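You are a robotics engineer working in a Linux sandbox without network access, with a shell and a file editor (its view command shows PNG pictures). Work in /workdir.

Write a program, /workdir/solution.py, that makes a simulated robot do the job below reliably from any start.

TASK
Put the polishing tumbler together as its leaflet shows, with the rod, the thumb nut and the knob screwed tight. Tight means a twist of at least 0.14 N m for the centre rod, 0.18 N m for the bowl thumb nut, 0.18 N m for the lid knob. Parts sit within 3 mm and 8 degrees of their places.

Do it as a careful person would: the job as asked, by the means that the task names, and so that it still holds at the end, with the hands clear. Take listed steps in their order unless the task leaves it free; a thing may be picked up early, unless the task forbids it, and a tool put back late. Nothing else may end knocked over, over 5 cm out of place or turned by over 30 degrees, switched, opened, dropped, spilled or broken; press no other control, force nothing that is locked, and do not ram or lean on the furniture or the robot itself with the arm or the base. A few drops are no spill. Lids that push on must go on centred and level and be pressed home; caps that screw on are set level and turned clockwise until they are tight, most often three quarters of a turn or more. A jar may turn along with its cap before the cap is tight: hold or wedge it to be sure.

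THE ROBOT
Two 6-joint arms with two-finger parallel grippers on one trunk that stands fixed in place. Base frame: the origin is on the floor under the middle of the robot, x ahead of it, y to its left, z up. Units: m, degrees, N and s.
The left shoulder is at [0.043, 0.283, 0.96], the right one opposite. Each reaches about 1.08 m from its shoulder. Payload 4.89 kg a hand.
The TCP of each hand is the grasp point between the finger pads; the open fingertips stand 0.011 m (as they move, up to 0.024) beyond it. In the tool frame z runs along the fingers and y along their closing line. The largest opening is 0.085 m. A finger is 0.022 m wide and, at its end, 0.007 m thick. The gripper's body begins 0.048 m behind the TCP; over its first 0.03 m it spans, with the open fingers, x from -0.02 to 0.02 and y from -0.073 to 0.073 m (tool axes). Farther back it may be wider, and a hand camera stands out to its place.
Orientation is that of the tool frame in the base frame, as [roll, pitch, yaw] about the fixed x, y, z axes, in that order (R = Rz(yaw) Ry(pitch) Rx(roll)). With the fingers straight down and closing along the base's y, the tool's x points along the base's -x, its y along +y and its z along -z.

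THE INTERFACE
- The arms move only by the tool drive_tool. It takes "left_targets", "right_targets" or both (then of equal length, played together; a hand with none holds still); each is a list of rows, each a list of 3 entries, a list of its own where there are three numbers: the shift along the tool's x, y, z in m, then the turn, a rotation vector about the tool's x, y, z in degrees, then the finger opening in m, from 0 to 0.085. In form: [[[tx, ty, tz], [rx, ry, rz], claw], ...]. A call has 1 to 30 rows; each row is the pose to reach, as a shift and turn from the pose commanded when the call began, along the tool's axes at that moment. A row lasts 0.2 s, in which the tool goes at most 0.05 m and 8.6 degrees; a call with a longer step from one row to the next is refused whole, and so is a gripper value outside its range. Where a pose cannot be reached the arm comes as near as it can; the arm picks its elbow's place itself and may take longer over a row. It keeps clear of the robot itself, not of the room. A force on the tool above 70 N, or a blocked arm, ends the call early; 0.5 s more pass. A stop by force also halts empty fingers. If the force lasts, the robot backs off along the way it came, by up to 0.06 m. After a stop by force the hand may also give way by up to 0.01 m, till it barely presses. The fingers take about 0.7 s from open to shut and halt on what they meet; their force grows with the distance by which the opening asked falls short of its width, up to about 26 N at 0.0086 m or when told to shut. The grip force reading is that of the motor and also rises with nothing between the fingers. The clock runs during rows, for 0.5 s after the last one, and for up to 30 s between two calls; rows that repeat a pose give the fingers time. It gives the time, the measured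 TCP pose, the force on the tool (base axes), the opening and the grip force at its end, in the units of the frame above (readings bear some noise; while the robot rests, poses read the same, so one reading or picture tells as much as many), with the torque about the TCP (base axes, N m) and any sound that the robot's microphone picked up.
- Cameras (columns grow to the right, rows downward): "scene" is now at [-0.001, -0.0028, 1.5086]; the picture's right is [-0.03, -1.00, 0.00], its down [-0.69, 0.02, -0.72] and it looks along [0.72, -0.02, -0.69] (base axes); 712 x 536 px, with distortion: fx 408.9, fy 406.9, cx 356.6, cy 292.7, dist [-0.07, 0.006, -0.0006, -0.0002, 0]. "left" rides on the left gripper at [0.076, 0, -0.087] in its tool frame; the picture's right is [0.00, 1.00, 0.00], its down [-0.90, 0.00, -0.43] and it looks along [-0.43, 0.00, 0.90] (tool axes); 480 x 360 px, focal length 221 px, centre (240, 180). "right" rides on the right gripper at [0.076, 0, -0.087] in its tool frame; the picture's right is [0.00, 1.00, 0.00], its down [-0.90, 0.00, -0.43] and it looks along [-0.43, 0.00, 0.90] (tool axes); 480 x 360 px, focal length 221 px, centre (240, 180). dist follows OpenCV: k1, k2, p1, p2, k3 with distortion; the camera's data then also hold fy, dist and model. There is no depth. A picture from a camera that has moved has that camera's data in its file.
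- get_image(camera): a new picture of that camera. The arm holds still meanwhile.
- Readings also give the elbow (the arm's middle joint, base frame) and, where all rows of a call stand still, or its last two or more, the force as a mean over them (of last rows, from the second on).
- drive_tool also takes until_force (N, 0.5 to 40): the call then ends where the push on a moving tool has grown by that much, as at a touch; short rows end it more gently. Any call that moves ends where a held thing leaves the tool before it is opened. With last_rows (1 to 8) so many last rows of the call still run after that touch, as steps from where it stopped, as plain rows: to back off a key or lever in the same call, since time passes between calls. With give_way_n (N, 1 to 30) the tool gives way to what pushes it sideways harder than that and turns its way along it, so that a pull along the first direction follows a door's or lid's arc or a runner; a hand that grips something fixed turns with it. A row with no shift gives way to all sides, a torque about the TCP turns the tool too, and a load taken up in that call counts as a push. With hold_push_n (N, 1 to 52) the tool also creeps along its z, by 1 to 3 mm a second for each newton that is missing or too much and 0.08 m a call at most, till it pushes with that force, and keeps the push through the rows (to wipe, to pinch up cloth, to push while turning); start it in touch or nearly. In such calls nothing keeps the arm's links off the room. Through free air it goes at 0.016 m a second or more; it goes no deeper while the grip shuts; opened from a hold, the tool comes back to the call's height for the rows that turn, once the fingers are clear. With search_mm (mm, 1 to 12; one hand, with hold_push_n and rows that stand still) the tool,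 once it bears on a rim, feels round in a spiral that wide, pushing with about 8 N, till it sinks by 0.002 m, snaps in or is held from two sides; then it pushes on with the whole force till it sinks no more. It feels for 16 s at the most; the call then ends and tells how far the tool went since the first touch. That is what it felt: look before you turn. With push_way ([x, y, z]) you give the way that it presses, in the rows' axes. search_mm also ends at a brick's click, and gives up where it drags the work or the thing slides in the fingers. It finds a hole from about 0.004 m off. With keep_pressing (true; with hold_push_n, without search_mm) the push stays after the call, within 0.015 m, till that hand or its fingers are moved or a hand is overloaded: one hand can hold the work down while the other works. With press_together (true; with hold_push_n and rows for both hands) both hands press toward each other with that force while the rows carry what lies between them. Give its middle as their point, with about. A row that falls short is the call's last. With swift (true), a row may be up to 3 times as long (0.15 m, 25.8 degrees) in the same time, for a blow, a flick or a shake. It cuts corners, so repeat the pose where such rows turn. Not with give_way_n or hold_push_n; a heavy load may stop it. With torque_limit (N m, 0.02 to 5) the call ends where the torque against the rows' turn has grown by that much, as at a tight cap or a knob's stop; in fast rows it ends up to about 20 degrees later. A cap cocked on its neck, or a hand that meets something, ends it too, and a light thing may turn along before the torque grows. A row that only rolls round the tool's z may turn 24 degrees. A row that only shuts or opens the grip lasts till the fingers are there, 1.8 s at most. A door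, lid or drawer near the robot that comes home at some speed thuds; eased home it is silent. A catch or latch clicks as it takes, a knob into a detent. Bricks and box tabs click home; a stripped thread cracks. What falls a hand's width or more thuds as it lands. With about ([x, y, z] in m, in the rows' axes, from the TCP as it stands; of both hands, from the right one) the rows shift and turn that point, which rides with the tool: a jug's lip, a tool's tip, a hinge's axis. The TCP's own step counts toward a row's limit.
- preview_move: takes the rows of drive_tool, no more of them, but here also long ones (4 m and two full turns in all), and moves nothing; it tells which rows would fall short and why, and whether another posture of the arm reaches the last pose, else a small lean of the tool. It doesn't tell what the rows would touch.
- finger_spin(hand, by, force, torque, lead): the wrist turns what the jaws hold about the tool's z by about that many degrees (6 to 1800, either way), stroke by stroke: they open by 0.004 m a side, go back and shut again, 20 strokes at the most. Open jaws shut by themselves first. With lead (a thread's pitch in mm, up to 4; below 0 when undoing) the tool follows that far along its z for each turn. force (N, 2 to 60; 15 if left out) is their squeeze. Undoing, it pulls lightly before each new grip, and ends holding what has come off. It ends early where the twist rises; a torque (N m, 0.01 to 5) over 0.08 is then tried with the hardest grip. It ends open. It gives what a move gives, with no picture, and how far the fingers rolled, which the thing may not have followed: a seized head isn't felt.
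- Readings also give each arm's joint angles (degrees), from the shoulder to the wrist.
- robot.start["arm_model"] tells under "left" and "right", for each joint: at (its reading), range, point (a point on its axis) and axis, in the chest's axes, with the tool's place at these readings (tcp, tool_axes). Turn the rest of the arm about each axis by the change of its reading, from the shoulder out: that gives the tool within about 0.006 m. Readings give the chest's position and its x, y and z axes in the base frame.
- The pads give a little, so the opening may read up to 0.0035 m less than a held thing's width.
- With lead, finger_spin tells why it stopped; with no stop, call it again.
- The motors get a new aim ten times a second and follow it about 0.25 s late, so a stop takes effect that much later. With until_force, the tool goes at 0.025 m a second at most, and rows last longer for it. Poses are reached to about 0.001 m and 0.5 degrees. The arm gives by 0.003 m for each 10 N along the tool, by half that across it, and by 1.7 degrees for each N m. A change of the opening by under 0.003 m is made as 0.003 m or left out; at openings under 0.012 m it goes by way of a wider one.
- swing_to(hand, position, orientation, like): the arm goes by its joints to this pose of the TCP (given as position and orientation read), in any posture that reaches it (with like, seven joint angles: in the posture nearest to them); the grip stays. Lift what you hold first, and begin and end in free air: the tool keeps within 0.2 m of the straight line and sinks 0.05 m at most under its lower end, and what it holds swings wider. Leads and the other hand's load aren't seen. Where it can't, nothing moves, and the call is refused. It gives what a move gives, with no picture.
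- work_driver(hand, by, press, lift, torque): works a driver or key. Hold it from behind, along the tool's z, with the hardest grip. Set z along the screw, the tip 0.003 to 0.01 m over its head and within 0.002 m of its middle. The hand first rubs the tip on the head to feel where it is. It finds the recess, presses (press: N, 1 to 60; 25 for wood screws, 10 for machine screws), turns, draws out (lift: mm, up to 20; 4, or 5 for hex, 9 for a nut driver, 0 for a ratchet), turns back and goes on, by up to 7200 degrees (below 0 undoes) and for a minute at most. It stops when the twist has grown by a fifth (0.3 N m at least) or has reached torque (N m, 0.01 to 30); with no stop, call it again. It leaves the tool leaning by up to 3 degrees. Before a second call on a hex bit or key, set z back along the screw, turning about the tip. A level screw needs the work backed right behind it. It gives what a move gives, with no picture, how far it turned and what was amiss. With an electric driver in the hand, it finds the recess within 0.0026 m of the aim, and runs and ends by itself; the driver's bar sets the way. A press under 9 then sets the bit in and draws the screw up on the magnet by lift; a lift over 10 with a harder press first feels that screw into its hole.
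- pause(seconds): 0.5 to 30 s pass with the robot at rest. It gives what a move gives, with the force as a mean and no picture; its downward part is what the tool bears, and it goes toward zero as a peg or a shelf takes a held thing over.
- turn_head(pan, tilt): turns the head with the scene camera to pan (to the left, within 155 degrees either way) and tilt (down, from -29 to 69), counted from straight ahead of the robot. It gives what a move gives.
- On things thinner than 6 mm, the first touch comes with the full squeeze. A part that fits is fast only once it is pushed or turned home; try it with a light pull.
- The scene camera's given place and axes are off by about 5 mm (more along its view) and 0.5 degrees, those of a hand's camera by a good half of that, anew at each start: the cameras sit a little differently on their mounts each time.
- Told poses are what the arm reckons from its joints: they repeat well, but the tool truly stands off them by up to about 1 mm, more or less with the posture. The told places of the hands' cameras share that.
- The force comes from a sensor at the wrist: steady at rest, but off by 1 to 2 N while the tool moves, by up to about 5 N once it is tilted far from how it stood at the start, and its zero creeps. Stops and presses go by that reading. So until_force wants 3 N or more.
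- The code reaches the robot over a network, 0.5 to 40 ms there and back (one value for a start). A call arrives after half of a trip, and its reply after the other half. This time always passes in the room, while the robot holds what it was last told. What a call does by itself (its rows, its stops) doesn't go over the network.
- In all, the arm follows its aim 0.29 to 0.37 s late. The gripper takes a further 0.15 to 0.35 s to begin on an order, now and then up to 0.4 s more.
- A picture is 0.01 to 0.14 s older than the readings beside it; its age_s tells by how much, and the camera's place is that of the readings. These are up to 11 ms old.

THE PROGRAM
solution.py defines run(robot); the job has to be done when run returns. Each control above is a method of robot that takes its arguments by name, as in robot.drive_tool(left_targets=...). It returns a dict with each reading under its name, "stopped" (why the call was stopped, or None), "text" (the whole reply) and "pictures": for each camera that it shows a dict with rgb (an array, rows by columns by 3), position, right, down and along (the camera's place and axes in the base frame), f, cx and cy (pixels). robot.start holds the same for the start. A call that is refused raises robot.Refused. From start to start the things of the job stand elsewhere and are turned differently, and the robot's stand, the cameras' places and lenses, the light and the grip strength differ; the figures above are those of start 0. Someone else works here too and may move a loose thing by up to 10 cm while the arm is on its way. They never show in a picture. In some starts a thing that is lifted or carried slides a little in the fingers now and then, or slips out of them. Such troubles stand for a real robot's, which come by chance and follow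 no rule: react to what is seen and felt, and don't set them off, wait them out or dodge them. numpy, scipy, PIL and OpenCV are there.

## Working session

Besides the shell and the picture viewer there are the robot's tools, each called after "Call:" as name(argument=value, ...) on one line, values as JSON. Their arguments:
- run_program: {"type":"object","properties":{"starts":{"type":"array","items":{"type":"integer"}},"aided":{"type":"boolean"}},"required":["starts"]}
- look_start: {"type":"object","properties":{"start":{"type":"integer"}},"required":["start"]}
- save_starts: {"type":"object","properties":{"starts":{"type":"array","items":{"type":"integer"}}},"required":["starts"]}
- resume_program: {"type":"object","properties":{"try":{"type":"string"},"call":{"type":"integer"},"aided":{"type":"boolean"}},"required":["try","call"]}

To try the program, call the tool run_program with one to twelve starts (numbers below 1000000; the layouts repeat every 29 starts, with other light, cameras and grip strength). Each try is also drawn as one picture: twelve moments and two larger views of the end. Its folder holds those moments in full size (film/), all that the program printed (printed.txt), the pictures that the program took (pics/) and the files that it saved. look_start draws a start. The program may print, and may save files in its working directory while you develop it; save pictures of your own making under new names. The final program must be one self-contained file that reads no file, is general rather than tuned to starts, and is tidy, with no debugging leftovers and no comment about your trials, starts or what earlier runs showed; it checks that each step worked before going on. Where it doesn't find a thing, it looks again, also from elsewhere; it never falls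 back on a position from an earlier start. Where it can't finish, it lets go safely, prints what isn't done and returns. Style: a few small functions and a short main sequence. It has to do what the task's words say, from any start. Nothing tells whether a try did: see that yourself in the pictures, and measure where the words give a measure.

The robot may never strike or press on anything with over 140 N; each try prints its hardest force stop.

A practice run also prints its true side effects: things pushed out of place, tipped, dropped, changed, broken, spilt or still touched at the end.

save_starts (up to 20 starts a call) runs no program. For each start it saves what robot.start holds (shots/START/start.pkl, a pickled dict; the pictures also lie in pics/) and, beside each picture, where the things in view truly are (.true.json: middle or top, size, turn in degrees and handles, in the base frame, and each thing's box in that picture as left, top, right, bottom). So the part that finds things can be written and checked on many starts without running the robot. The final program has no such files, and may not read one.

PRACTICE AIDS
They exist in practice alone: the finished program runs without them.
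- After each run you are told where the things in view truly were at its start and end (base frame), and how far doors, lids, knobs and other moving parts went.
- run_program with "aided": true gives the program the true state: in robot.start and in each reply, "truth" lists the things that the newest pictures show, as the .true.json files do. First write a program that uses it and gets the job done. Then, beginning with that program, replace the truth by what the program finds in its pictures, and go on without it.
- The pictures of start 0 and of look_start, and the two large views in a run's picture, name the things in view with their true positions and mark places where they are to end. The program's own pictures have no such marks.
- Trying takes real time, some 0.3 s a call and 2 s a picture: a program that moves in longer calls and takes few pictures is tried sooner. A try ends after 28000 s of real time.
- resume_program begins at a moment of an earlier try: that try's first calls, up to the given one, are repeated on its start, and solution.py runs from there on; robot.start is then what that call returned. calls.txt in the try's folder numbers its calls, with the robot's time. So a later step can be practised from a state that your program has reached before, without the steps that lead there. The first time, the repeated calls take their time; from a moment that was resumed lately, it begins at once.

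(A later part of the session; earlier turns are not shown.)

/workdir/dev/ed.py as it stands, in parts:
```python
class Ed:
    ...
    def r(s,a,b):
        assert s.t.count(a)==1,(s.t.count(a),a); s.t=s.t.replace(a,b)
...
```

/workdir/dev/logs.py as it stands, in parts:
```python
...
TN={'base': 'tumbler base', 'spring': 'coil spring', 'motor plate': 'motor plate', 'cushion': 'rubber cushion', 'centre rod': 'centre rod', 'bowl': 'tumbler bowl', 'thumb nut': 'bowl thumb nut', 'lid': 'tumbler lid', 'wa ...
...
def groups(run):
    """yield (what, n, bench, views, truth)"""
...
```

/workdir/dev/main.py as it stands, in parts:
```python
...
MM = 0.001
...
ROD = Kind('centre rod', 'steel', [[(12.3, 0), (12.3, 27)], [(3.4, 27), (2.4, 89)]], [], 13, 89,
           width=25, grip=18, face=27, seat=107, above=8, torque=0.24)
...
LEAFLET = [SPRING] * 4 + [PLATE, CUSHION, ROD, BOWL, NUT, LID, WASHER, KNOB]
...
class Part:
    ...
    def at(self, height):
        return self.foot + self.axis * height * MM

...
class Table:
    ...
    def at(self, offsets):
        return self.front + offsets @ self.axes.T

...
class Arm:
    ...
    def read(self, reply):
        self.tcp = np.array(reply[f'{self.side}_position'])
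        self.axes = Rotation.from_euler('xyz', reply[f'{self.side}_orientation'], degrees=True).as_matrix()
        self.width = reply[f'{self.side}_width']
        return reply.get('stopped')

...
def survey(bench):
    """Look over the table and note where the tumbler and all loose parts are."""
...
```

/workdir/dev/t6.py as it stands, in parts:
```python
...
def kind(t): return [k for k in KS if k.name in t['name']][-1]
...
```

```bash
cd /workdir && cat dev/debug.py dev/logs.py dev/t12.py dev/ed.py
```

```text
# ================================================================ DEBUG LAYER
import pickle as _pk, time as _time, traceback as _tb
np.set_printoptions(suppress=True, linewidth=220, precision=1)
_D = {'clock': 0, 'truth': [], 'pics': [], 'sum': [], 't0': _time.time()}
_TN = {'base': 'tumbler base', 'spring': 'coil spring', 'motor plate': 'motor plate', 'cushion': 'rubber cushion', 'centre rod': 'centre rod', 'bowl': 'tumbler bowl', 'thumb nut': 'bowl thumb nut', 'lid': 'tumbler lid', 'washer': 'lid washer', 'knob': 'lid knob'}
def _log(*a): print('[%4.0f #%d]' % (_D['clock'], _D.get('n', 0)), *a)
def _err(part):
    c = part.at(part.kind.height / 2)
    T = [t for t in _D['truth'] or [] if t['name'] == _TN[part.kind.name]]
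    s = '%s at %s tilt %.0f hd %.0f turn %.1f sc %.2f' % (part.kind.name, (part.foot - TABLE_TOP * UP) * 1000, tilt(part.axis), heading(part.axis), part.turn, part.score)
    if T:
        t = min(T, key=lambda t: norm(c - t['centre']))
        s += ' | ERR %s tilt %s turn %.0f' % ((c - t['centre']) * 1000, t['tilt'], (t['yaw'] + 45) % 90)
    return s
class _Robot:
    def __init__(s, r): s.r = r; s.start = r.start; s.Refused = r.Refused
    def __getattr__(s, name):
        def call(**kw):
            r = getattr(s.r, name)(**kw); _D['n'] = _D.get('n', 0) + 1
            _D['clock'] = r.get('clock', _D['clock'])
            if name == 'get_image':
                _D['truth'] = r.get('truth'); p = r['pictures'][kw['camera']]
                _D['pics'].append({**{k: v for k, v in p.items() if k != 'rgb'}, 'png': cv2.imencode('.png', p['rgb'])[1], 'n': _D['n'], 'side': kw['camera'], 'truth': r.get('truth'), 'tag': _D.get('tag')})
                return r
            std = ('clock', 'left_', 'right_', 'chest', 'head', 'left joints', 'right joints', 'stops so far')
            extra = ' | '.join(l.split('; the commanded')[0] for l in r['text'].split('\n') if not l.startswith(std)).replace('the force on the tool changed by as much as was asked', 'touch')
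            side = kw.get('hand') or ('left' if 'left_targets' in kw else 'right')
            if extra or norm(r[side + '_contact_force']) > 7:
                _log('     ', side[0], name, [k for k in kw if 'targets' not in k], (np.array(r[side + '_position']) - TABLE_TOP * UP) * 1000, 'F', r[side + '_contact_force'], 'w %.1f' % (r[side + '_width'] * 1000), extra)
            return r
        return call
def _wrap(name, before=None, after=None):
    f = globals()[name]
    def g(*a, **k):
        if before: before(*a, **k)
        try: r = f(*a, **k)
        except Trouble as e:
            if name in ('handle', 'survey', 'draw_near', 'free_hands'): _log('TROUBLE', e); _D['sum'].append('T%d@%d:%s' % (a[0].done, _D['n'], str(e).split('): ')[-1][:30]))
            raise
        if after: after(r, *a, **k)
        return r
    globals()[name] = g
def _tag(b, what): _D['tag'] = (what, _pk.dumps({'done': b.done, 'mount': {a.side: a.mount for a in b.arms}, 'tint': {a.side: a.tint for a in b.arms}, 'base': b.base and (b.base.foot, b.base.turn), 'loose': [(p.kind.name, p.foot, p.axis, p.turn) for p in b.loose]}))
_wrap('survey', lambda b: _tag(b, 'survey'), lambda r, b: [_log('  survey', _err(p).split(' | ')[0]) for p in [b.base] + b.loose])
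_wrap('gauge', lambda b, a: _tag(b, 'gauge'), lambda r, b, a: _log('gauge', a.side, _err(b.crown()), 'mount', a.mount))
_wrap('inspect', lambda b, a, p: _tag(b, 'inspect %d' % b.loose.index(p)), lambda r, b, a, p: _log('inspect', a.side, _err(p)))
_wrap('pick', lambda b, g: _log('  pick tool tilt %.0f roll %.0f width %.0f open %.0f bite %.1f cost %.0f' % (tilt(-g.axes[:, 2]), g.arm.posture(g.tcp, g.axes)[2], g.width * 1000, g.opening * 1000, g.bite * 1000, g.cost)), lambda r, b, g: (_D.update(hold=(g.part, g.tcp, g.axes)), _log('  gripped w %.1f' % (g.arm.width * 1000), (g.tcp - TABLE_TOP * UP) * 1000)))
def _inhand(r, b, a, tcp, axes, load=None):
    if load is not None and _D['aided']:
        _D['tag'] = ('hand', None); a.robot.get_image(camera=a.side); p, t, x = _D['hold']; R = a.axes @ x.T
        _log('  in hand', _err(replace(p, foot=a.tcp + R @ (p.foot - t), axis=R @ p.axis, turn=(p.turn + heading(R[:, 0])) % 90)), 'tool tilt %.0f yaw %.0f w %.1f' % (tilt(-axes[:, 2]), heading(axes[:, 1]) - 90, a.width * 1000))
_wrap('travel', None, _inhand)
_wrap('lower', None, lambda r, b, g, p, goal, *_: _log('  lowered', (g.arm.tcp - g.bringing(goal)[0]) * 1000))
_wrap('insert', None, lambda r, b, g, p, goal, *_: _log('  inserted', (g.arm.tcp - g.bringing(goal)[0]) * 1000))
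def _felt(r, a, seat):
    _log('  FELT %s %.1f' % (seat.kind.name, r)); _D['sum'].append('%.1f' % r)
    if _D['aided']: _D['tag'] = ('felt', None); a.robot.get_image(camera=a.side); _log('  seat', _err(seat))
_wrap('feel', None, _felt); _wrap('handle'); _wrap('draw_near'); _wrap('free_hands')
_run = run
def run(robot):
    _D['aided'] = 'truth' in robot.start
    try: _run(_Robot(robot))
    except Exception: _tb.print_exc(); print(_tb.format_exc()); _D['sum'].append('EXC')
    _pk.dump({'start': {k: v for k, v in robot.start.items()}, 'pics': _D['pics']}, open('log.pkl', 'wb'))
    print(' ' * 3000)
    print('SUM t=%.0f real=%.0f' % (_D['clock'], _time.time() - _D['t0']), '; '.join(_D['sum']))
import sys,pickle,glob; sys.path.insert(0,'/workdir/dev')
import main
from main import *
from PIL import Image
np.set_printoptions(suppress=True,linewidth=220,precision=1)
TN={'base': 'tumbler base', 'spring': 'coil spring', 'motor plate': 'motor plate', 'cushion': 'rubber cushion', 'centre rod': 'centre rod', 'bowl': 'tumbler bowl', 'thumb nut': 'bowl thumb nut', 'lid': 'tumbler lid', 'washer': 'lid washer', 'knob': 'lid knob'}
KN={k.name:k for k in LEAFLET+[BASE]}
def groups(run):
    """yield (what, n, bench, views, truth)"""
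    L=pickle.load(open(f'/workdir/runs/{run}/log.pkl','rb'))
    class R: start=L['start']
    b=Bench(R); G=[]
    for p in L['pics']:
        if not G or G[-1][0] is not p['tag']: G.append((p['tag'],[]))
        G[-1][1].append(p)
    for tag,P in G:
        def load(tag=tag,P=P):
            A={a.side:a for a in b.arms}
            if tag[1]:
                S=pickle.loads(tag[1]); b.done=S['done']
                b.base=S['base'] and Part(BASE,S['base'][0],UP,S['base'][1])
                b.loose=[Part(KN[n],f,a,t) for n,f,a,t in S['loose']]
                for k,a in A.items(): a.mount,a.tint=S['mount'][k],S['tint'][k]
            V=[]
            for p in P:
                p=dict(p,rgb=cv2.imdecode(p['png'],1)); a=A[p['side']]
                if a.tint is None: a.tint=table_tint(p['rgb'])
                V.append(View(p,a))
            return b,V
        name=None
        if tag[0].startswith('inspect'): name=pickle.loads(tag[1])['loose'][int(tag[0].split()[1])][0]
        T={}
        for p in P:
            for t in p['truth'] or []: T[(t['name'],*np.round(t['centre'],2))]=t
        yield tag[0],name,P[-1]['n'],load,list(T.values())
def crop(v,c,r=60,size=300,parts=(),m=None):
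    u=v.project(c); s=size/(2*r)
    M=np.array([[s,0,-(u[0]-r)*s],[0,s,-(u[1]-r)*s]])
    src=v.picture['rgb'] if m is None else np.dstack([((v.maps[m]+1)*127)]*2+[(v.maps[m]*v.clear+1)*127]).astype(np.uint8)
    im=cv2.warpAffine(src,M,(size,size),flags=cv2.INTER_CUBIC)
    for p in parts:
        for q in outline(p,v,True)[1]: cv2.circle(im,tuple(((q-u+r)*s).round().astype(int).tolist()),1,(0,255,255) if m is None else (255,0,0),-1)
    return im
def save(rows):
    w=max(sum(i.shape[1] for i in r) for r in rows)
    Image.fromarray(np.vstack([np.pad(np.hstack(r),((0,0),(0,w-sum(i.shape[1] for i in r)),(0,0))) for r in rows])).save('/workdir/pics/m.png')
if __name__=='__main__':
    rows=[]
    for a in sys.argv[1:]:
        run,n=a.split(':')[:2]; r=int((a.split(':')+[60])[2])
        for what,name,k,load,T in groups(run):
            if name and k>=int(n):
                b,V=load(); p=b.loose[int(what.split()[1])]
                c=p.at(p.kind.height/2)
                rows.append([crop(v,c,r,260) for v in V[:3]]+[crop(v,c,r,260,m=p.kind.colour,parts=[p]) for v in V[:3]]); break
    save(rows)
from logs import *
import time
rows=[]
def err(p,T):
    c=p.at(p.kind.height/2); T=[t for t in T if t['name']==TN[p.kind.name]]
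    if not T: return 'no truth sc %.2f'%p.score
    t=min(T,key=lambda t:norm(c-t['centre'])); return 'sc %.2f e%s t%.0f/%d'%(p.score,(c-t['centre'])*1000,tilt(p.axis),t['tilt'])
if __name__=='__main__':
  for run in sys.argv[2:]:
    for what,name,n,load,T in groups(run):
        if name and any(w in name for w in sys.argv[1].split(',')):
            b,V=load(); part=b.loose[int(what.split()[1])]; t0=time.time()
            for view, other in product(V, b.tumbler() + b.loose):
                if other is not part and norm((other.foot - part.foot)[:2]) > 0.01: view.hide(other)
            offsets = np.dstack([*np.mgrid[-60:61, -60:61] * CELL, np.zeros((121, 121))])
            grid = np.r_[part.middle[:2], TABLE_TOP] + offsets
            p = find(part.kind, V, grid, norm(offsets, axis=2) < 0.03, part.middle[2] - TABLE_TOP)
            q=any_way_up(p,V)
            print(run,n,name,err(p,T),'|',err(q,T) if q is not p else '','| settled',err(settle(q),T)[8:],'%.0fs'%(time.time()-t0),flush=True)
class Ed:
    def __init__(s,f='/workdir/dev/main.py'): s.f=f; s.t=open(f).read()
    def __enter__(s): return s
    def __exit__(s,e,*a):
        if not e: open(s.f,'w').write(s.t)
    def r(s,a,b):
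        assert s.t.count(a)==1,(s.t.count(a),a); s.t=s.t.replace(a,b)
    def span(s,a,b,new):
        i=s.t.index(a); j=s.t.index(b,i); s.t=s.t[:i]+new+s.t[j:]
    def fn(s,name,new):
        i=s.t.index('\ndef '+name+'(')+1; j=s.t.find('\n\n\n',i)
        s.t=s.t[:i]+new.strip('\n')+(s.t[j:] if j>0 else '\n') if new else s.t[:i]+s.t[j+3:]
```

```bash
cd /workdir && grep -h "survey" runs/013_start1/printed.txt | head -30; grep -n "plate" runs/013_start1/printed.txt | head -20; ls runs/013_start1
```

```text
[  30 #19]   survey base at [853.9 -82.3   0. ] tilt 0 hd 0 turn 0.0 sc 0.00
[  30 #19]   survey bowl at [ 926.6 -289.5   11.1] tilt 0 hd 0 turn 0.0 sc 0.81
[  30 #19]   survey motor plate at [ 739.5 -281.     8. ] tilt 0 hd 0 turn 0.0 sc 0.35
[  30 #19]   survey lid at [ 747.7 -288.5   11.6] tilt 0 hd 0 turn 0.0 sc 0.80
[  30 #19]   survey cushion at [743.4 218.5  23. ] tilt 0 hd 0 turn 0.0 sc 0.69
[  30 #19]   survey washer at [ 705.4 -431.7   20.2] tilt 0 hd 0 turn 0.0 sc 0.85
[  30 #19]   survey thumb nut at [ 885.7 -467.1   13.2] tilt 0 hd 0 turn 0.0 sc 0.80
[  30 #19]   survey knob at [ 785.5 -451.3   12.2] tilt 0 hd 0 turn 0.0 sc 0.84
[  30 #19]   survey centre rod at [ 983.6 -461.9   20.5] tilt 90 hd 71 turn 0.0 sc 0.47
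[  30 #19]   survey spring at [860.9  41.8  -1. ] tilt 0 hd 0 turn 0.0 sc 0.60
[  30 #19]   survey spring at [785.6  42.   -1. ] tilt 0 hd 0 turn 0.0 sc 0.56
[  30 #19]   survey spring at [798.6  89.    7. ] tilt 0 hd 0 turn 0.0 sc 0.52
[  30 #19]   survey spring at [846.6 130.4   7. ] tilt 0 hd 0 turn 0.0 sc 0.57
[ 294 #145]   survey base at [857.6 -81.8   0. ] tilt 0 hd 0 turn 34.8 sc 0.00
[ 294 #145]   survey bowl at [ 930.6 -289.2    8. ] tilt 0 hd 0 turn 0.0 sc 0.78
[ 294 #145]   survey motor plate at [ 740.3 -280.6    8. ] tilt 0 hd 0 turn 0.0 sc 0.50
[ 294 #145]   survey lid at [ 750.9 -288.3    7. ] tilt 0 hd 0 turn 0.0 sc 0.80
[ 294 #145]   survey cushion at [745.7 218.6  20.6] tilt 0 hd 0 turn 0.0 sc 0.87
[ 294 #145]   survey washer at [ 708.5 -431.3   15.6] tilt 0 hd 0 turn 0.0 sc 0.91
[ 294 #145]   survey thumb nut at [ 890.2 -467.7    8. ] tilt 0 hd 0 turn 0.0 sc 0.86
[ 294 #145]   survey knob at [ 788.6 -450.6    8. ] tilt 0 hd 0 turn 0.0 sc 0.85
[ 294 #145]   survey centre rod at [ 988.8 -461.4   17.2] tilt 90 hd 73 turn 0.0 sc 0.56
[ 362 #175]   survey base at [857.4 -82.    0. ] tilt 0 hd 0 turn 34.8 sc 0.00
[ 362 #175]   survey bowl at [ 930.4 -289.3    8. ] tilt 0 hd 0 turn 0.0 sc 0.78
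[ 362 #175]   survey motor plate at [ 741.  -280.2    8. ] tilt 0 hd 0 turn 0.0 sc 0.53
[ 362 #175]   survey lid at [ 750.8 -288.1    7.4] tilt 0 hd 0 turn 0.0 sc 0.81
[ 362 #175]   survey cushion at [745.6 218.6  20.4] tilt 0 hd 0 turn 0.0 sc 0.89
[ 362 #175]   survey washer at [ 708.6 -431.2   15.6] tilt 0 hd 0 turn 0.0 sc 0.91
[ 362 #175]   survey thumb nut at [ 890.1 -467.5    8. ] tilt 0 hd 0 turn 0.0 sc 0.84
[ 362 #175]   survey knob at [ 788.8 -450.6    8. ] tilt 0 hd 0 turn 0.0 sc 0.85
3:[  30 #19]   survey motor plate at [ 739.5 -281.     8. ] tilt 0 hd 0 turn 0.0 sc 0.35
56:[ 261 #127] TROUBLE the motor plate is not where it was
57:motor plate: the motor plate is not where it was
60:[ 294 #145]   survey motor plate at [ 740.3 -280.6    8. ] tilt 0 hd 0 turn 0.0 sc 0.50
68:[ 327 #157] TROUBLE the motor plate is not where it was
69:motor plate: the motor plate is not where it was
72:[ 362 #175]   survey motor plate at [ 741.  -280.2    8. ] tilt 0 hd 0 turn 0.0 sc 0.53
80:[ 396 #187] TROUBLE the motor plate is not where it was
81:motor plate: the motor plate is not where it was
84:[ 431 #205]   survey motor plate at [ 740.7 -280.3    8. ] tilt 0 hd 0 turn 0.0 sc 0.53
92:[ 465 #217] TROUBLE the motor plate is not where it was
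93:motor plate: the motor plate is not where it was
96:[ 499 #235]   survey motor plate at [ 740.8 -280.2    8. ] tilt 0 hd 0 turn 0.0 sc 0.55
104:[ 532 #247] TROUBLE the motor plate is not where it was
105:motor plate: the motor plate is not where it was
108:[ 565 #265]   survey motor plate at [ 740.8 -280.3    8. ] tilt 0 hd 0 turn 0.0 sc 0.52
116:[ 600 #277] TROUBLE the motor plate is not where it was
117:motor plate: the motor plate is not where it was
120:[ 633 #295]   survey motor plate at [ 740.8 -280.4    8. ] tilt 0 hd 0 turn 0.0 sc 0.53
128:[ 666 #307] TROUBLE the motor plate is not where it was
calls.txt
film
film.png
log.pkl
pics
printed.txt
solution.py
```

```bash
cd /workdir && cat > dev/t14.py <<'EOF'
# offline survey check on logs:  t14.py first|all runs...
from logs import *
import time
def err(p,T):
    c=p.at(p.kind.height/2); T=[t for t in T if t['name']==TN[p.kind.name]]
    if not T: return 999,'?'
    t=min(T,key=lambda t:norm(c-t['centre'])); return norm(c-t['centre'])*1000,t['tilt']
if __name__=='__main__':
  for run in sys.argv[2:]:
    k=0
    for what,name,n,load,T in groups(run):
        if what=='survey':
            k+=1
            if sys.argv[1]=='first' and k>1: break
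            if sys.argv[1].isdigit() and n<int(sys.argv[1]): continue
            b,V=load(); t0=time.time()
            if len(V)<8: continue
            main.survey_views=lambda bench: V
            try: survey(b)
            except Trouble as e: print(run,n,e); continue
            print(run,n,'done',b.done,' '.join('%s %.2f/%.0f%s'%(p.kind.name.split()[-1],p.score,err(p,T)[0],'!!' if err(p,T)[0]>20 else '') for p in b.loose),'missing',len(LEAFLET)-b.done-len(b.loose),'%.0fs'%(time.time()-t0),flush=True)
            if sys.argv[1].isdigit(): break
EOF
cd dev; export OMP_NUM_THREADS=1; (timeout 500 python3 t14.py first 013_start1 013_start4 013_start5 &  timeout 500 python3 t14.py first 013_start6 013_start7 013_start9; wait)
```

```text
013_start6 19 done 0 bowl 0.67/1 plate 0.50/537!! lid 0.73/7 cushion 0.91/2 washer 0.88/2 nut 0.93/1 knob 0.84/1 rod 0.49/3 spring 0.67/3 spring 0.62/3 spring 0.68/3 spring 0.68/2 missing 0 11s
013_start1 19 done 0 bowl 0.81/5 plate 0.35/531!! lid 0.80/5 cushion 0.69/4 washer 0.85/6 nut 0.80/7 knob 0.84/5 rod 0.47/4 spring 0.60/1 spring 0.56/1 spring 0.52/4 spring 0.57/4 missing 0 12s
013_start7 19 done 0 bowl 0.63/2 plate 0.47/533!! lid 0.63/7 cushion 0.88/5 washer 0.92/4 nut 0.76/4 knob 0.57/5 rod 0.72/4 spring 0.73/5 spring 0.47/3 spring 0.50/3 spring 0.53/4 missing 0 11s
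013_start4 18 done 0 bowl 0.70/2 plate 0.46/544!! lid 0.87/3 cushion 0.92/4 washer 0.90/3 nut 0.80/2 knob 0.78/3 rod 0.50/2 spring 0.73/3 spring 0.58/4 spring 0.53/5 spring 0.49/4 missing 0 12s
013_start9 19 done 0 bowl 0.65/5 plate 0.48/548!! lid 0.56/3 cushion 0.81/5 washer 0.86/4 nut 0.89/6 knob 0.71/5 rod 0.60/7 spring 0.69/5 spring 0.49/2 spring 0.56/6 spring 0.52/2 missing 0 12s
013_start5 19 done 0 bowl 0.67/2 plate 0.46/523!! lid 0.81/4 cushion 0.90/3 washer 0.87/2 nut 0.81/2 knob 0.65/4 rod 0.64/3 spring 0.79/2 spring 0.67/2 spring 0.64/2 spring 0.68/3 missing 0 12s
```

```bash
cd /workdir/dev && python3 - <<'EOF'
from ed import Ed
with Ed() as e:
    e.r("""    matches = []
    for axis in axes:
        part = Part(kind, -axis * kind.level * MM, axis)
        pattern = 0
        for piece in kind.shape:""","""    pieces, matches = kind.shape if kind is ROD else kind.shape[:1], []
    for axis in axes:
        part = Part(kind, -axis * kind.level * MM, axis)
        pattern = 0
        for piece in pieces:""")
    e.r("allowed / (2 * len(kind.shape))","allowed / (2 * len(pieces))")
EOF
export OMP_NUM_THREADS=1; (timeout 500 python3 t14.py first 013_start1 013_start4 013_start5 013_start10 013_start11 013_start12 010_start0 010_start2 &  timeout 500 python3 t14.py first 013_start6 013_start7 013_start9 013_start13 013_start15 013_start29 010_start3 010_start8; wait)
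```

```text
013_start1 19 done 0 bowl 0.81/5 plate 0.77/2 lid 0.85/6 cushion 0.69/4 washer 0.85/6 nut 0.80/7 knob 0.84/5 rod 0.47/4 spring 0.60/1 spring 0.56/1 spring 0.52/4 spring 0.57/4 missing 0 12s
013_start6 19 done 0 bowl 0.67/1 plate 0.89/2 lid 0.71/1 cushion 0.91/2 washer 0.88/2 nut 0.93/1 knob 0.84/1 rod 0.49/3 spring 0.67/3 spring 0.62/3 spring 0.68/3 spring 0.68/2 missing 0 13s
013_start4 18 done 0 bowl 0.70/2 plate 0.88/4 lid 0.86/3 cushion 0.92/4 washer 0.90/3 nut 0.80/2 knob 0.78/3 rod 0.50/2 spring 0.73/3 spring 0.58/4 spring 0.53/5 spring 0.49/4 missing 0 10s
013_start7 19 done 0 bowl 0.63/2 plate 0.87/4 lid 0.71/3 cushion 0.88/5 washer 0.92/4 nut 0.76/4 knob 0.57/5 rod 0.72/4 spring 0.73/5 spring 0.47/3 spring 0.50/3 spring 0.53/4 missing 0 12s
013_start5 19 done 0 bowl 0.67/2 plate 0.88/2 lid 0.74/2 cushion 0.90/3 washer 0.87/2 nut 0.81/2 knob 0.65/4 rod 0.64/3 spring 0.79/2 spring 0.67/2 spring 0.64/2 spring 0.68/3 missing 0 10s
013_start9 19 done 0 bowl 0.65/5 plate 0.79/4 lid 0.65/4 cushion 0.81/5 washer 0.86/4 nut 0.89/6 knob 0.70/5 rod 0.60/7 spring 0.69/5 spring 0.49/2 spring 0.56/6 spring 0.52/2 missing 0 12s
013_start10 19 done 0 bowl 0.76/4 plate 0.86/1 lid 0.77/4 cushion 0.88/2 washer 0.90/4 nut 0.84/4 knob 0.81/4 rod 0.58/3 spring 0.76/2 spring 0.63/1 spring 0.74/2 spring 0.63/1 missing 0 9s
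013_start13 19 done 0 bowl 0.77/9 plate 0.79/4 lid 0.87/10 cushion 0.62/4 washer 0.91/9 nut 0.82/10 knob 0.82/8 rod 0.59/9 spring 0.53/8 spring 0.51/7 spring 0.42/3 spring 0.45/5 missing 0 9s
013_start11 19 done 0 bowl 0.61/5 plate 0.88/3 lid 0.63/8 cushion 0.90/3 washer 0.88/5 nut 0.96/5 knob 0.88/5 rod 0.69/5 spring 0.80/3 spring 0.54/2 spring 0.51/3 spring 0.41/3 missing 0 9s
013_start15 19 done 0 bowl 0.82/6 plate 0.84/6 lid 0.85/6 cushion 0.88/6 washer 0.92/5 nut 0.91/5 knob 0.83/5 rod 0.61/6 spring 0.68/7 spring 0.76/7 spring 0.71/4 spring 0.62/5 missing 0 10s
013_start12 19 done 0 bowl 0.76/1 plate 0.84/2 lid 0.89/1 cushion 0.86/3 washer 0.90/2 nut 0.83/1 knob 0.87/1 rod 0.63/4 spring 0.73/2 spring 0.66/3 spring 0.56/3 spring 0.71/4 missing 0 11s
013_start29 19 done 0 bowl 0.64/3 plate 0.89/2 lid 0.84/3 cushion 0.89/3 washer 0.89/3 nut 0.84/4 knob 0.83/3 rod 0.48/3 spring 0.64/3 spring 0.71/2 spring 0.65/3 spring 0.67/4 missing 0 10s
010_start0 19 done 0 bowl 0.62/2 plate 0.86/4 lid 0.73/3 cushion 0.88/4 washer 0.83/4 nut 0.77/3 knob 0.85/3 rod 0.47/4 spring 0.68/5 spring 0.67/4 spring 0.59/5 spring 0.50/2 missing 0 12s
010_start3 19 done 0 bowl 0.68/3 plate 0.92/3 lid 0.71/2 cushion 0.91/3 washer 0.87/3 nut 0.57/5 knob 0.77/2 rod 0.61/2 spring 0.66/3 spring 0.66/1 spring 0.74/2 spring 0.78/3 missing 0 12s
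010_start2 18 done 0 bowl 0.66/4 plate 0.85/3 lid 0.84/4 cushion 0.90/3 washer 0.94/4 nut 0.83/3 knob 0.78/3 rod 0.67/8 spring 0.79/4 spring 0.75/2 spring 0.80/3 spring 0.84/3 missing 0 12s
010_start8 19 done 0 bowl 0.69/3 plate 0.86/3 lid 0.78/4 cushion 0.88/5 washer 0.91/3 nut 0.72/4 knob 0.80/4 rod 0.65/2 spring 0.74/2 spring 0.69/5 spring 0.63/4 spring 0.52/4 missing 0 11s
```

```bash
cd /workdir && sed -n 14,60p runs/013_start4/printed.txt | cut -c1-220
```

```text
[  51 #24] gauge right base at [ 594.7 -493.6    0. ] tilt 0 hd 0 turn -11.8 sc 0.00 | ERR [-0.3 -1.6  0. ] tilt 0 turn 79 mount [-2.1 -3.  -0.1 -1.2  0.2  0.5]
[  65 #30] inspect right spring at [ 797.1 -443.5    7. ] tilt 0 hd 0 turn 0.0 sc 0.59 | ERR [-0.9 -0.5 -1. ] tilt 0 turn 2
[  65 #30]   pick tool tilt 0 roll 3 width 17 open 29 bite 15.0 cost 28
[  74 #34]   gripped w 16.8 [ 797.2 -443.5   45.4]
[  79 #38]   in hand spring at [ 645.3 -504.5   72.3] tilt 0 hd 44 turn 78.1 sc 0.59 | ERR [-0.7 -0.4 -1.7] tilt 0 turn 87 tool tilt 0 yaw -27 w 16.8
[  82 #39]       r drive_tool ['until_force'] [ 645.5 -504.2   87.2] F [-0.1, -0.8, 0.0] w 16.8 stopped in row 15 (right hand): touch
[  82 #39]   lowered [-0.2  0.  -1.2]
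[  82 #39]   inserted [-0.2  0.  -1.2]
[  88 #43]       r drive_tool ['until_force'] [ 645.9 -504.2  104.8] F [-0.2, -0.2, 0.1] w 2.7 stopped in row 12 (right hand): touch
[  88 #43]   FELT spring 0.6
[  88 #44]   seat spring at [ 645.7 -504.2   50. ] tilt 0 hd 0 turn -11.8 sc 0.00 | ERR [-0.3 -1.2  0. ] tilt 0 turn 87
[ 106 #53] inspect right spring at [ 654.9 -362.2    7. ] tilt 0 hd 0 turn 0.0 sc 0.62 | ERR [-0.1 -1.2 -1. ] tilt 0 turn 29
[ 106 #53]   pick tool tilt 0 roll -37 width 17 open 29 bite 15.0 cost 31
[ 116 #57]   gripped w 18.0 [ 654.4 -362.4   45.2]
[ 120 #61]   in hand spring at [ 605.3 -442.5   89.5] tilt 0 hd -102 turn 48.4 sc 0.62 | ERR [-0.7 -0.6 -1.5] tilt 0 turn 77 tool tilt 0 yaw -12 w 18.0
[ 125 #62]       r drive_tool ['until_force'] [ 604.9 -442.5   86.9] F [-1.0, -0.1, 0.9] w 18.0 stopped in row 23 (right hand): touch
[ 125 #62]   lowered [ 0.1  0.1 -1.3]
[ 125 #62]   inserted [ 0.1  0.1 -1.3]
[ 132 #66]       r drive_tool ['until_force'] [ 605.8 -442.9  104.9] F [-0.4, -0.1, 0.4] w 9.5 stopped in row 11 (right hand): touch
[ 132 #66]   FELT spring 0.7
[ 132 #67]   seat spring at [ 605.3 -442.7   50. ] tilt 0 hd 0 turn -11.8 sc 0.00 | ERR [-0.7 -1.7  0. ] tilt 0 turn 77
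[ 150 #76] inspect right spring at [ 625.1 -295.4    7. ] tilt 0 hd 0 turn 0.0 sc 0.68 | ERR [ 0.1 -0.4 -1. ] tilt 0 turn 49
[ 150 #76]   pick tool tilt 0 roll -1 width 17 open 29 bite 15.0 cost 28
[ 160 #80] TROUBLE the fingers missed the spring
spring: the fingers missed the spring
[ 186 #100]   survey base at [ 594.2 -495.     0. ] tilt 0 hd 0 turn -11.8 sc 0.00
[ 186 #100]   survey bowl at [ 513.4 -707.4    8. ] tilt 0 hd 0 turn 0.0 sc 0.67
[ 186 #100]   survey motor plate at [ 380.8 -574.2    8. ] tilt 0 hd 0 turn 0.0 sc 0.46
[ 186 #100]   survey lid at [ 380.3 -586.     7. ] tilt 0 hd 0 turn 0.0 sc 0.82
[ 186 #100]   survey cushion at [ 764.  -241.6   18.3] tilt 0 hd 0 turn 0.0 sc 0.91
[ 186 #100]   survey washer at [ 253.3 -663.5   15.5] tilt 0 hd 0 turn 0.0 sc 0.87
[ 186 #100]   survey thumb nut at [ 403.6 -803.3    8. ] tilt 0 hd 0 turn 0.0 sc 0.80
[ 186 #100]   survey knob at [ 322.5 -768.8    8. ] tilt 0 hd 0 turn 0.0 sc 0.78
[ 186 #100]   survey centre rod at [ 589.8 -849.5   12.5] tilt 90 hd -126 turn 0.0 sc 0.52
[ 186 #100]   survey spring at [ 679.7 -276.9    7. ] tilt 0 hd 0 turn 0.0 sc 0.62
[ 186 #100]   survey spring at [ 680.5 -337.6    7. ] tilt 0 hd 0 turn 0.0 sc 0.61
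[ 211 #106] gauge right base at [ 594.6 -493.5    0. ] tilt 0 hd 0 turn -11.8 sc 0.00 | ERR [-0.4 -1.5  0. ] tilt 0 turn 79 mount [-2.1 -3.  -0.1 -1.2  0.2  0.5]
[ 225 #113] inspect right spring at [ 679.4 -274.     7. ] tilt 0 hd 0 turn 0.0 sc 0.63 | ERR [ 0.4  0.  -1. ] tilt 0 turn 51
[ 225 #113]   pick tool tilt 0 roll -44 width 17 open 29 bite 15.0 cost 29
[ 235 #117]   gripped w 18.0 [ 679.1 -274.3   44.7]
[ 241 #121]   in hand spring at [ 543.4 -483.2   90.1] tilt 0 hd -15 turn 3.1 sc 0.63 | ERR [ 0.4 -1.2 -0.9] tilt 0 turn 54 tool tilt 0 yaw -42 w 18.0
[ 246 #122]       r drive_tool ['until_force'] [ 543.7 -482.8   86.4] F [0.1, -1.0, 0.7] w 18.0 stopped in row 24 (right hand): touch
[ 246 #122]   lowered [ 0.3 -0.2 -1.3]
[ 246 #122]   inserted [ 0.3 -0.2 -1.3]
[ 252 #126]       r drive_tool ['until_force'] [ 543.6 -482.7  104.9] F [-0.3, -0.3, 1.0] w 9.2 stopped in row 12 (right hand): touch
[ 252 #126]   FELT spring 0.7
[ 252 #127]   seat spring at [ 543.7 -482.9   50. ] tilt 0 hd 0 turn -11.8 sc 0.00 | ERR [-0.3 -0.9  0. ] tilt 0 turn 55
```

```bash
cd /workdir/dev && python3 - <<'EOF'
from ed import Ed
with Ed() as e:
    e.r('''    """Pictures of the whole table, each from the hand that gets there more easily."""
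    views = []
''','''    """Pictures of the whole table, each time from other places, each from the hand that is nearer."""
    views, shift = [], 0.04 * np.sin(np.multiply((2.4, 1.7, 0), bench.surveys))
    bench.surveys += 1
''')
    e.r("bench.table.at(np.array([deep, across, 0.25]))","bench.table.at(shift + (deep, across, 0.25))")
    e.r('''        self.done = 0                    # steps of the leaflet
''','''        self.done = 0                    # steps of the leaflet
        self.surveys = 0                 # looks over the whole table
''')
EOF
cd .. && cat dev/main.py dev/debug.py > solution.py && python3 -c "import ast;ast.parse(open('solution.py').read())"
```

```text
(no output)
```

Call:
run_program(starts=[29,1,4,5,6,7,9,10,11,12,13,15], aided=true)

```text
start 29: the program ran to its end; ended at 832 s after 406 calls; force stops 0; side effects: none; picture: runs/014_start29/film.png
truly, at the start (base frame, m): tumbler base middle [0.884, -0.028, 0.771], turned -82.0 degrees; coil spring middle [0.827, 0.085, 0.748], turned 179.0 degrees; coil spring middle [0.879, 0.079, 0.748], turned -179.0 degrees; coil spring middle [0.892, 0.165, 0.763], turned -135.0 degrees; coil spring middle [0.875, 0.24, 0.763], turned -76.0 degrees; motor plate middle [0.965, 0.27, 0.792], turned -90.0 degrees; rubber cushion middle [0.795, 0.27, 0.762], turned -90.0 degrees; tumbler bowl middle [0.933, -0.274, 0.783], turned -88.0 degrees; tumbler lid middle [0.737, -0.247, 0.76], turned 103.0 degrees; lid washer middle [0.749, -0.381, 0.758], turned -87.0 degrees; centre rod middle [1.064, -0.361, 0.752], turned -125.0 degrees; bowl thumb nut middle [0.941, -0.404, 0.755], turned 174.0 degrees; lid knob middle [0.83, -0.415, 0.757], turned -17.0 degrees
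truly, at the end (base frame, m): tumbler base middle [0.85, -0.036, 0.771], turned -78.0 degrees; coil spring middle [0.806, -0.007, 0.805], turned -175.0 degrees; coil spring middle [0.878, 0.007, 0.805], turned 65.0 degrees; coil spring middle [0.893, -0.064, 0.805], turned 170.0 degrees; coil spring middle [0.965, 0.225, 0.763], turned -71.0 degrees; motor plate middle [0.965, 0.27, 0.792], turned -90.0 degrees; rubber cushion middle [0.795, 0.27, 0.762], turned -90.0 degrees; tumbler bowl middle [0.933, -0.274, 0.783], turned -88.0 degrees; tumbler lid middle [0.737, -0.247, 0.76], turned 103.0 degrees; lid washer middle [0.749, -0.381, 0.758], turned -87.0 degrees; centre rod middle [1.064, -0.361, 0.752], turned -125.0 degrees; bowl thumb nut middle [0.941, -0.404, 0.755], turned 174.0 degrees; lid knob middle [0.83, -0.415, 0.757], turned -17.0 degrees
                                                                                                                                                                                                                                                                                                                                                                                                                                                                                                                                                                                                                                                                                                                                                                                                                                                                                                                                                                                                                                                                                                                                                                                                                                                                                                                                                                                                                                                                                                                                                                                      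                                                                                                                                                                                                                                                                                                                                                                                                                        
SUM t=832 real=897 T0@55:the fingers missed the spring; -1.7; -1.3; -0.8; T3@169:the spring is not to be seen; T3@189:no hand gets at the spring; T3@207:no hand gets at the spring; T3@225:no hand gets at the spring; T3@243:no hand gets at the spring; T3@261:no hand gets at the spring; T3@279:no hand gets at the spring; T3@297:no hand gets at the spring; T3@315:no hand gets at the spring; T3@333:no hand gets at the spring; T3@351:no hand gets at the spring; T3@369:no hand gets at the spring; T3@387:no hand gets at the spring; T3@405:no hand gets at the spring

start 1: the program ran to its end; ended at 1209 s after 366 calls; force stops 0; side effects: none; picture: runs/014_start1/film.png
truly, at the start (base frame, m): tumbler base middle [0.857, -0.082, 0.771], turned -100.0 degrees; coil spring middle [0.786, 0.043, 0.755], turned 176.0 degrees; coil spring middle [0.85, 0.131, 0.763], turned 171.0 degrees; coil spring middle [0.802, 0.089, 0.763], turned -37.0 degrees; coil spring middle [0.862, 0.042, 0.755], turned 178.0 degrees; motor plate middle [0.915, 0.22, 0.792], turned -90.0 degrees; rubber cushion middle [0.745, 0.22, 0.762], turned -90.0 degrees; tumbler bowl middle [0.93, -0.289, 0.783], turned -91.0 degrees; tumbler lid middle [0.75, -0.287, 0.76], turned -91.0 degrees; lid washer middle [0.709, -0.431, 0.758], turned -91.0 degrees; centre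 rod middle [0.999, -0.416, 0.76], turned 72.0 degrees; bowl thumb nut middle [0.89, -0.467, 0.755], turned -99.0 degrees; lid knob middle [0.788, -0.45, 0.757], turned -95.0 degrees; spring board middle [0.83, 0.18, 0.752], turned -90.0 degrees; bowl board middle [0.84, -0.338, 0.754], turned -91.0 degrees
truly, at the end (base frame, m): tumbler base middle [0.857, -0.081, 0.771], turned -100.0 degrees; coil spring middle [0.814, -0.112, 0.805], turned 120.0 degrees; motor plate middle [0.857, -0.082, 0.814], turned -98.0 degrees; tumbler bowl middle [0.856, -0.082, 0.864], turned -72.0 degrees; tumbler lid middle [0.857, -0.082, 0.905], turned -70.0 degrees; bowl thumb nut middle [0.857, -0.082, 0.888], turned -142.0 degrees; lid knob middle [0.857, -0.082, 0.932], turned 176.0 degrees
                                                                                                                                                                                                                                                                                                                                                                                                                                                                                                                                                                                                                                                                                                                                                                                                                                                                                                                                                                                                                                                                                                                                                                                                                                                                                                                                                                                                                                                                                                                                                                                                                                                              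                                                                                                                                                                                                                                                                                                                                                                                                                                                                                                                                                                                                                                                                                                                                                                                                                                                 
SUM t=1209 real=2156 0.0; 0.3; 0.1; 0.1; 0.1; 0.7; -0.8; 0.2; -0.1; -0.2; -0.1; 0.2

start 4: the program ran to its end; ended at 1320 s after 564 calls; force stops 0; side effects: none; picture: runs/014_start4/film.png
truly, at the start (base frame, m): tumbler base middle [0.595, -0.492, 0.771], turned -146.0 degrees; coil spring middle [0.625, -0.295, 0.763], turned -86.0 degrees; coil spring middle [0.655, -0.361, 0.763], turned 164.0 degrees; coil spring middle [0.681, -0.335, 0.763], turned 70.0 degrees; coil spring middle [0.798, -0.443, 0.763], turned -133.0 degrees; motor plate middle [0.887, -0.355, 0.792], turned -133.0 degrees; rubber cushion middle [0.763, -0.239, 0.762], turned -133.0 degrees; tumbler bowl middle [0.514, -0.706, 0.783], turned -133.0 degrees; tumbler lid middle [0.382, -0.584, 0.76], turned -133.0 degrees; lid washer middle [0.254, -0.663, 0.758], turned -133.0 degrees; centre rod middle [0.565, -0.884, 0.753], turned 147.0 degrees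; bowl thumb nut middle [0.405, -0.802, 0.755], turned 133.0 degrees; lid knob middle [0.324, -0.767, 0.757], turned -55.0 degrees; bowl board middle [0.414, -0.681, 0.754], turned -133.0 degrees
truly, at the end (base frame, m): tumbler base middle [0.595, -0.492, 0.771], turned -146.0 degrees; coil spring middle [0.584, -0.544, 0.805], turned -97.0 degrees; coil spring middle [0.605, -0.441, 0.805], turned 122.0 degrees; coil spring middle [0.543, -0.482, 0.805], turned 26.0 degrees; coil spring middle [0.646, -0.503, 0.805], turned -175.0 degrees; motor plate middle [0.594, -0.492, 0.814], turned -146.0 degrees; rubber cushion middle [0.593, -0.492, 0.827], turned -162.0 degrees; tumbler bowl middle [0.514, -0.706, 0.783], turned -133.0 degrees; tumbler lid middle [0.382, -0.584, 0.76], turned -133.0 degrees; lid washer middle [0.254, -0.663, 0.758], turned -133.0 degrees; centre rod middle [0.594, -0.492, 0.892], turned -23.0 degrees; bowl thumb nut middle [0.405, -0.802, 0.755], turned 133.0 degrees; lid knob middle [0.324, -0.767, 0.757], turned -55.0 degrees; bowl board middle [0.414, -0.681, 0.754], turned -133.0 degrees
                                                                                                                                                                                                                                                                                                                                                                                                                                                                                                                                                                                                                                                                                                                                                                                                                                                                                                                                                                                                                                                                                                                                                                                                                                                                                                    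                                                                                                                                                                                                                                                                                                                                                                                                                                                                                                                                                                                                                                                                                                                  
SUM t=1320 real=1682 0.7; 0.7; 0.6; 0.7; 0.6; 0.7; T6@222:the centre rod did not get tig; T6@254:the centre rod is not where it; T6@284:the centre rod is not where it; T6@315:the centre rod is not where it; T6@346:the centre rod is not where it; T6@364:no hand gets at the centre rod; T6@381:no hand gets at the centre rod; T6@411:the centre rod is not where it; T6@442:the centre rod is not where it; T6@472:the centre rod is not where it; T6@502:the centre rod is not where it; T6@533:the centre rod is not where it; T6@563:the centre rod is not where it

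start 5: the program ran to its end; ended at 1473 s after 399 calls; force stops 0; side effects: none; picture: runs/014_start5/film.png
truly, at the start (base frame, m): tumbler base middle [0.844, -0.027, 0.771], turned -99.0 degrees; coil spring middle [0.853, 0.082, 0.748], turned 1.0 degrees; coil spring middle [0.675, 0.143, 0.763], turned -111.0 degrees; coil spring middle [0.889, 0.091, 0.755], turned -95.0 degrees; coil spring middle [0.798, 0.112, 0.763], turned 24.0 degrees; motor plate middle [0.915, 0.27, 0.792], turned -90.0 degrees; rubber cushion middle [0.745, 0.27, 0.762], turned -90.0 degrees; tumbler bowl middle [0.925, -0.23, 0.783], turned -90.0 degrees; tumbler lid middle [0.745, -0.23, 0.76], turned -90.0 degrees; lid washer middle [0.705, -0.375, 0.758], turned -90.0 degrees; centre rod middle [1.019, -0.408, 0.76], turned -22.0 degrees; bowl thumb nut middle [0.921, -0.394, 0.755], turned 63.0 degrees; lid knob middle [0.772, -0.427, 0.753], turned -111.0 degrees; bowl board middle [0.835, -0.28, 0.754], turned -90.0 degrees; spring board middle [0.83, 0.23, 0.752], turned -90.0 degrees
truly, at the end (base frame, m): tumbler base middle [0.845, -0.027, 0.771], turned -100.0 degrees; coil spring middle [0.802, -0.057, 0.805], turned 0.0 degrees; motor plate middle [0.845, -0.027, 0.814], turned -98.0 degrees; rubber cushion middle [0.845, -0.026, 0.827], turned -114.0 degrees; tumbler bowl middle [0.845, -0.026, 0.864], turned -70.0 degrees; tumbler lid middle [0.845, -0.026, 0.905], turned -66.0 degrees; lid knob middle [0.845, -0.027, 0.932], turned -134.0 degrees
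                                                                                                                                                                                                                                                                                                                                                                                                                                                                                                                                                                                                                                                                                                                                                                                                                                                                                                                                                                                                                                                                                                                                                                                                                                                                                                                                                                                                                                                                                                                                                                                                                                                                                                                                                                                                                                                                                                                                                                                                                                                                                                                                                                                                                                                                                                                                                                                                                                                                                                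               
SUM t=1473 real=2670 0.0; 0.5; 0.2; 0.2; 0.6; 0.5; -0.4; 0.0; 0.1; -0.4; -0.2; -0.1

start 6: the program ran to its end; ended at 1231 s after 379 calls; force stops 0; side effects: none; picture: runs/014_start6/film.png
truly, at the start (base frame, m): tumbler base middle [0.822, -0.04, 0.771], turned -92.0 degrees; coil spring middle [0.775, 0.167, 0.763], turned -16.0 degrees; coil spring middle [0.628, 0.146, 0.763], turned 62.0 degrees; coil spring middle [0.728, 0.095, 0.755], turned -124.0 degrees; coil spring middle [0.827, 0.082, 0.748], turned 179.0 degrees; motor plate middle [0.865, 0.27, 0.792], turned -90.0 degrees; rubber cushion middle [0.695, 0.27, 0.762], turned -90.0 degrees; tumbler bowl middle [0.876, -0.244, 0.783], turned -90.0 degrees; tumbler lid middle [0.696, -0.244, 0.76], turned -90.0 degrees; lid washer middle [0.656, -0.389, 0.758], turned -90.0 degrees; centre rod middle [1.026, -0.368, 0.752], turned 135.0 degrees; bowl thumb nut middle [0.779, -0.416, 0.755], turned 177.0 degrees; lid knob middle [0.727, -0.374, 0.757], turned -162.0 degrees; spring board middle [0.78, 0.23, 0.752], turned -90.0 degrees; bowl board middle [0.786, -0.294, 0.754], turned -90.0 degrees
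truly, at the end (base frame, m): tumbler base middle [0.822, -0.04, 0.771], turned -92.0 degrees; coil spring middle [0.784, -0.076, 0.805], turned 45.0 degrees; coil spring middle [0.786, -0.002, 0.805], turned -114.0 degrees; motor plate middle [0.822, -0.04, 0.814], turned -90.0 degrees; rubber cushion middle [0.822, -0.039, 0.827], turned -104.0 degrees; tumbler bowl middle [0.821, -0.04, 0.864], turned -77.0 degrees; tumbler lid middle [0.822, -0.04, 0.905], turned -77.0 degrees; lid knob middle [0.822, -0.04, 0.932], turned 119.0 degrees
                                                                                                                                                                                                                                                                                                                                                                                                                                                                                                                                                                                                                                                                                                                                                                                                                                                                                                                                                                                                                                                                                                                                                                                                                                                                                                                                                                                                                                                                                                                                                                                                                                                                                                                                                                                                                                                                                                                        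                                                                                                                                                                                                                                                                                                                                                                                                                                                                                                                                                                                       
SUM t=1231 real=2086 0.2; 0.4; 0.1; -1.6; -1.1; -0.9; -0.3; 0.3; 0.1; 0.0; 0.1; 0.3

start 7: the program ran to its end; ended at 1257 s after 377 calls; force stops 0; side effects: none; picture: runs/014_start7/film.png
truly, at the start (base frame, m): tumbler base middle [0.871, -0.008, 0.771], turned -81.0 degrees; coil spring middle [0.753, 0.115, 0.763], turned -157.0 degrees; coil spring middle [0.834, 0.254, 0.763], turned -108.0 degrees; coil spring middle [0.683, 0.12, 0.763], turned 4.0 degrees; coil spring middle [0.841, 0.156, 0.763], turned 165.0 degrees; motor plate middle [0.923, 0.277, 0.792], turned -90.0 degrees; rubber cushion middle [0.753, 0.277, 0.762], turned -90.0 degrees; tumbler bowl middle [0.925, -0.23, 0.783], turned -90.0 degrees; tumbler lid middle [0.745, -0.23, 0.76], turned -90.0 degrees; lid washer middle [0.705, -0.375, 0.758], turned -90.0 degrees; centre rod middle [0.983, -0.351, 0.76], turned 89.0 degrees; bowl thumb nut middle [0.871, -0.349, 0.755], turned 54.0 degrees; lid knob middle [0.873, -0.423, 0.754], turned 70.0 degrees; bowl board middle [0.835, -0.28, 0.754], turned -90.0 degrees; spring board middle [0.838, 0.237, 0.752], turned -90.0 degrees
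truly, at the end (base frame, m): tumbler base middle [0.842, -0.015, 0.771], turned -78.0 degrees; coil spring middle [0.798, 0.013, 0.805], turned 153.0 degrees; motor plate middle [0.842, -0.015, 0.814], turned -77.0 degrees; rubber cushion middle [0.841, -0.016, 0.827], turned -110.0 degrees; tumbler bowl middle [0.843, -0.015, 0.864], turned -76.0 degrees; tumbler lid middle [0.842, -0.014, 0.905], turned -80.0 degrees; lid knob middle [0.842, -0.015, 0.932], turned 59.0 degrees
                                                                                                                                                                                                                                                                                                                                                                                                                                                                                                                                                                                                                                                                                                                                                                                                                                                                                                                                                                                                                                                                                                                                                                                                                                                                                                                                                                                                                                                                                                                                                                                                                                                                                                                                                                                                                                                                                                                                                                                      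                                                                                                                                                                                                                                                                                                                                                                                                                                                                                                                       
SUM t=1257 real=2164 -1.0; -0.4; -0.1; -0.1; -0.4; 0.0; -0.1; 0.6; 0.4; 0.6; 0.5; 0.5

start 9: the program ran to its end; ended at 1775 s after 653 calls; force stops 0; side effects: none; picture: runs/014_start9/film.png
truly, at the start (base frame, m): tumbler base middle [0.743, -0.041, 0.771], turned -89.0 degrees; coil spring middle [0.804, 0.172, 0.763], turned 19.0 degrees; coil spring middle [0.736, 0.138, 0.763], turned -72.0 degrees; coil spring middle [0.796, 0.123, 0.763], turned 51.0 degrees; coil spring middle [0.843, 0.092, 0.755], turned -76.0 degrees; motor plate middle [0.88, 0.284, 0.792], turned -90.0 degrees; rubber cushion middle [0.71, 0.283, 0.762], turned -90.0 degrees; tumbler bowl middle [0.878, -0.244, 0.783], turned -93.0 degrees; tumbler lid middle [0.698, -0.236, 0.76], turned -93.0 degrees; lid washer middle [0.651, -0.379, 0.758], turned -93.0 degrees; centre rod middle [0.966, -0.409, 0.752], turned -131.0 degrees; bowl thumb nut middle [0.874, -0.411, 0.755], turned 38.0 degrees; lid knob middle [0.769, -0.361, 0.757], turned 156.0 degrees; spring board middle [0.795, 0.243, 0.752], turned -90.0 degrees; bowl board middle [0.786, -0.29, 0.754], turned -93.0 degrees
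truly, at the end (base frame, m): tumbler base middle [0.741, -0.043, 0.771], turned -89.0 degrees; motor plate middle [0.741, -0.043, 0.814], turned -91.0 degrees; tumbler bowl middle [0.741, -0.042, 0.864], turned -86.0 degrees; tumbler lid middle [0.698, -0.236, 0.76], turned -93.0 degrees; lid washer middle [0.651, -0.379, 0.758], turned -93.0 degrees; centre rod middle [0.741, -0.043, 0.892], turned 30.0 degrees; bowl thumb nut middle [0.741, -0.043, 0.888], turned -21.0 degrees; lid knob middle [0.769, -0.361, 0.757], turned 156.0 degrees
                                                                                                                                                                                                                                                                                                                                                                                                                                                                                                                                                                                                                                                                                                                                                                                                                                                                                                                                                                                                                                                                                                                                                                                                                                                                                                                                                                                                                                                                                                                                                                                                                                                                                                                                                                                                                                                
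SUM t=1775 real=2715 0.4; 0.3; 0.5; 0.3; 0.1; 0.2; T6@198:the fingers met something on t; T6@237:the fingers met something on t; T6@275:the fingers met something on t; 0.2; 0.4; T8@416:the thumb nut did not get tigh; T8@436:the thumb nut is not to be see; T8@454:the thumb nut is not to be see; T8@472:the thumb nut is not to be see; T8@490:the thumb nut is not to be see; T8@508:the thumb nut is not to be see; T8@526:the thumb nut is not to be see; T8@544:the thumb nut is not to be see; T8@562:the thumb nut is not to be see; T8@580:the thumb nut is not to be see; T8@598:the thumb nut is not to be see; T8@616:the thumb nut is not to be see; T8@634:the thumb nut is not to be see; T8@652:the thumb nut is not to be see

start 10: the program ran to its end; ended at 1273 s after 380 calls; force stops 0; side effects: none; picture: runs/014_start10/film.png
truly, at the start (base frame, m): tumbler base middle [0.777, -0.017, 0.771], turned -87.0 degrees; coil spring middle [0.798, 0.107, 0.763], turned 97.0 degrees; coil spring middle [0.775, 0.174, 0.763], turned 149.0 degrees; coil spring middle [0.757, 0.078, 0.748], turned -4.0 degrees; coil spring middle [0.86, 0.145, 0.763], turned -90.0 degrees; motor plate middle [0.865, 0.27, 0.792], turned -90.0 degrees; rubber cushion middle [0.695, 0.27, 0.762], turned -90.0 degrees; tumbler bowl middle [0.875, -0.23, 0.783], turned -90.0 degrees; tumbler lid middle [0.659, -0.232, 0.76], turned 35.0 degrees; lid washer middle [0.655, -0.375, 0.758], turned -90.0 degrees; centre rod middle [0.928, -0.373, 0.76], turned -83.0 degrees; bowl thumb nut middle [0.839, -0.363, 0.755], turned 30.0 degrees; lid knob middle [0.748, -0.411, 0.757], turned 121.0 degrees; spring board middle [0.78, 0.23, 0.752], turned -90.0 degrees; bowl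 board middle [0.785, -0.28, 0.754], turned -90.0 degrees
truly, at the end (base frame, m): tumbler base middle [0.777, -0.017, 0.771], turned -87.0 degrees; coil spring middle [0.738, 0.019, 0.805], turned 88.0 degrees; coil spring middle [0.742, -0.056, 0.805], turned -69.0 degrees; motor plate middle [0.777, -0.017, 0.814], turned -87.0 degrees; rubber cushion middle [0.776, -0.016, 0.827], turned -117.0 degrees; tumbler bowl middle [0.778, -0.016, 0.864], turned -73.0 degrees; tumbler lid middle [0.778, -0.016, 0.905], turned 54.0 degrees; lid knob middle [0.777, -0.017, 0.932], turned 34.0 degrees
                                                                                                                                                                                                                                                                                                                                                                                                                                                                                                                                                                                                                                                                                                                                                                                                                                                                                                                                                                                                                                                                                                                                                                                                                                                                                                                                                                                                                                                                                                                                                                                                                                                                                                                                                                                                                                                             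                                                                                                                                                                                                                                                                                                                                                                                                                                                                                                                                                                                                                                              
SUM t=1274 real=2289 -0.1; 0.0; 0.1; 0.1; -0.1; 0.3; -0.9; -0.8; -0.9; -0.8; -0.7; -0.8

start 11: the program ran to its end; ended at 842 s after 412 calls; force stops 0; side effects: none; picture: runs/014_start11/film.png
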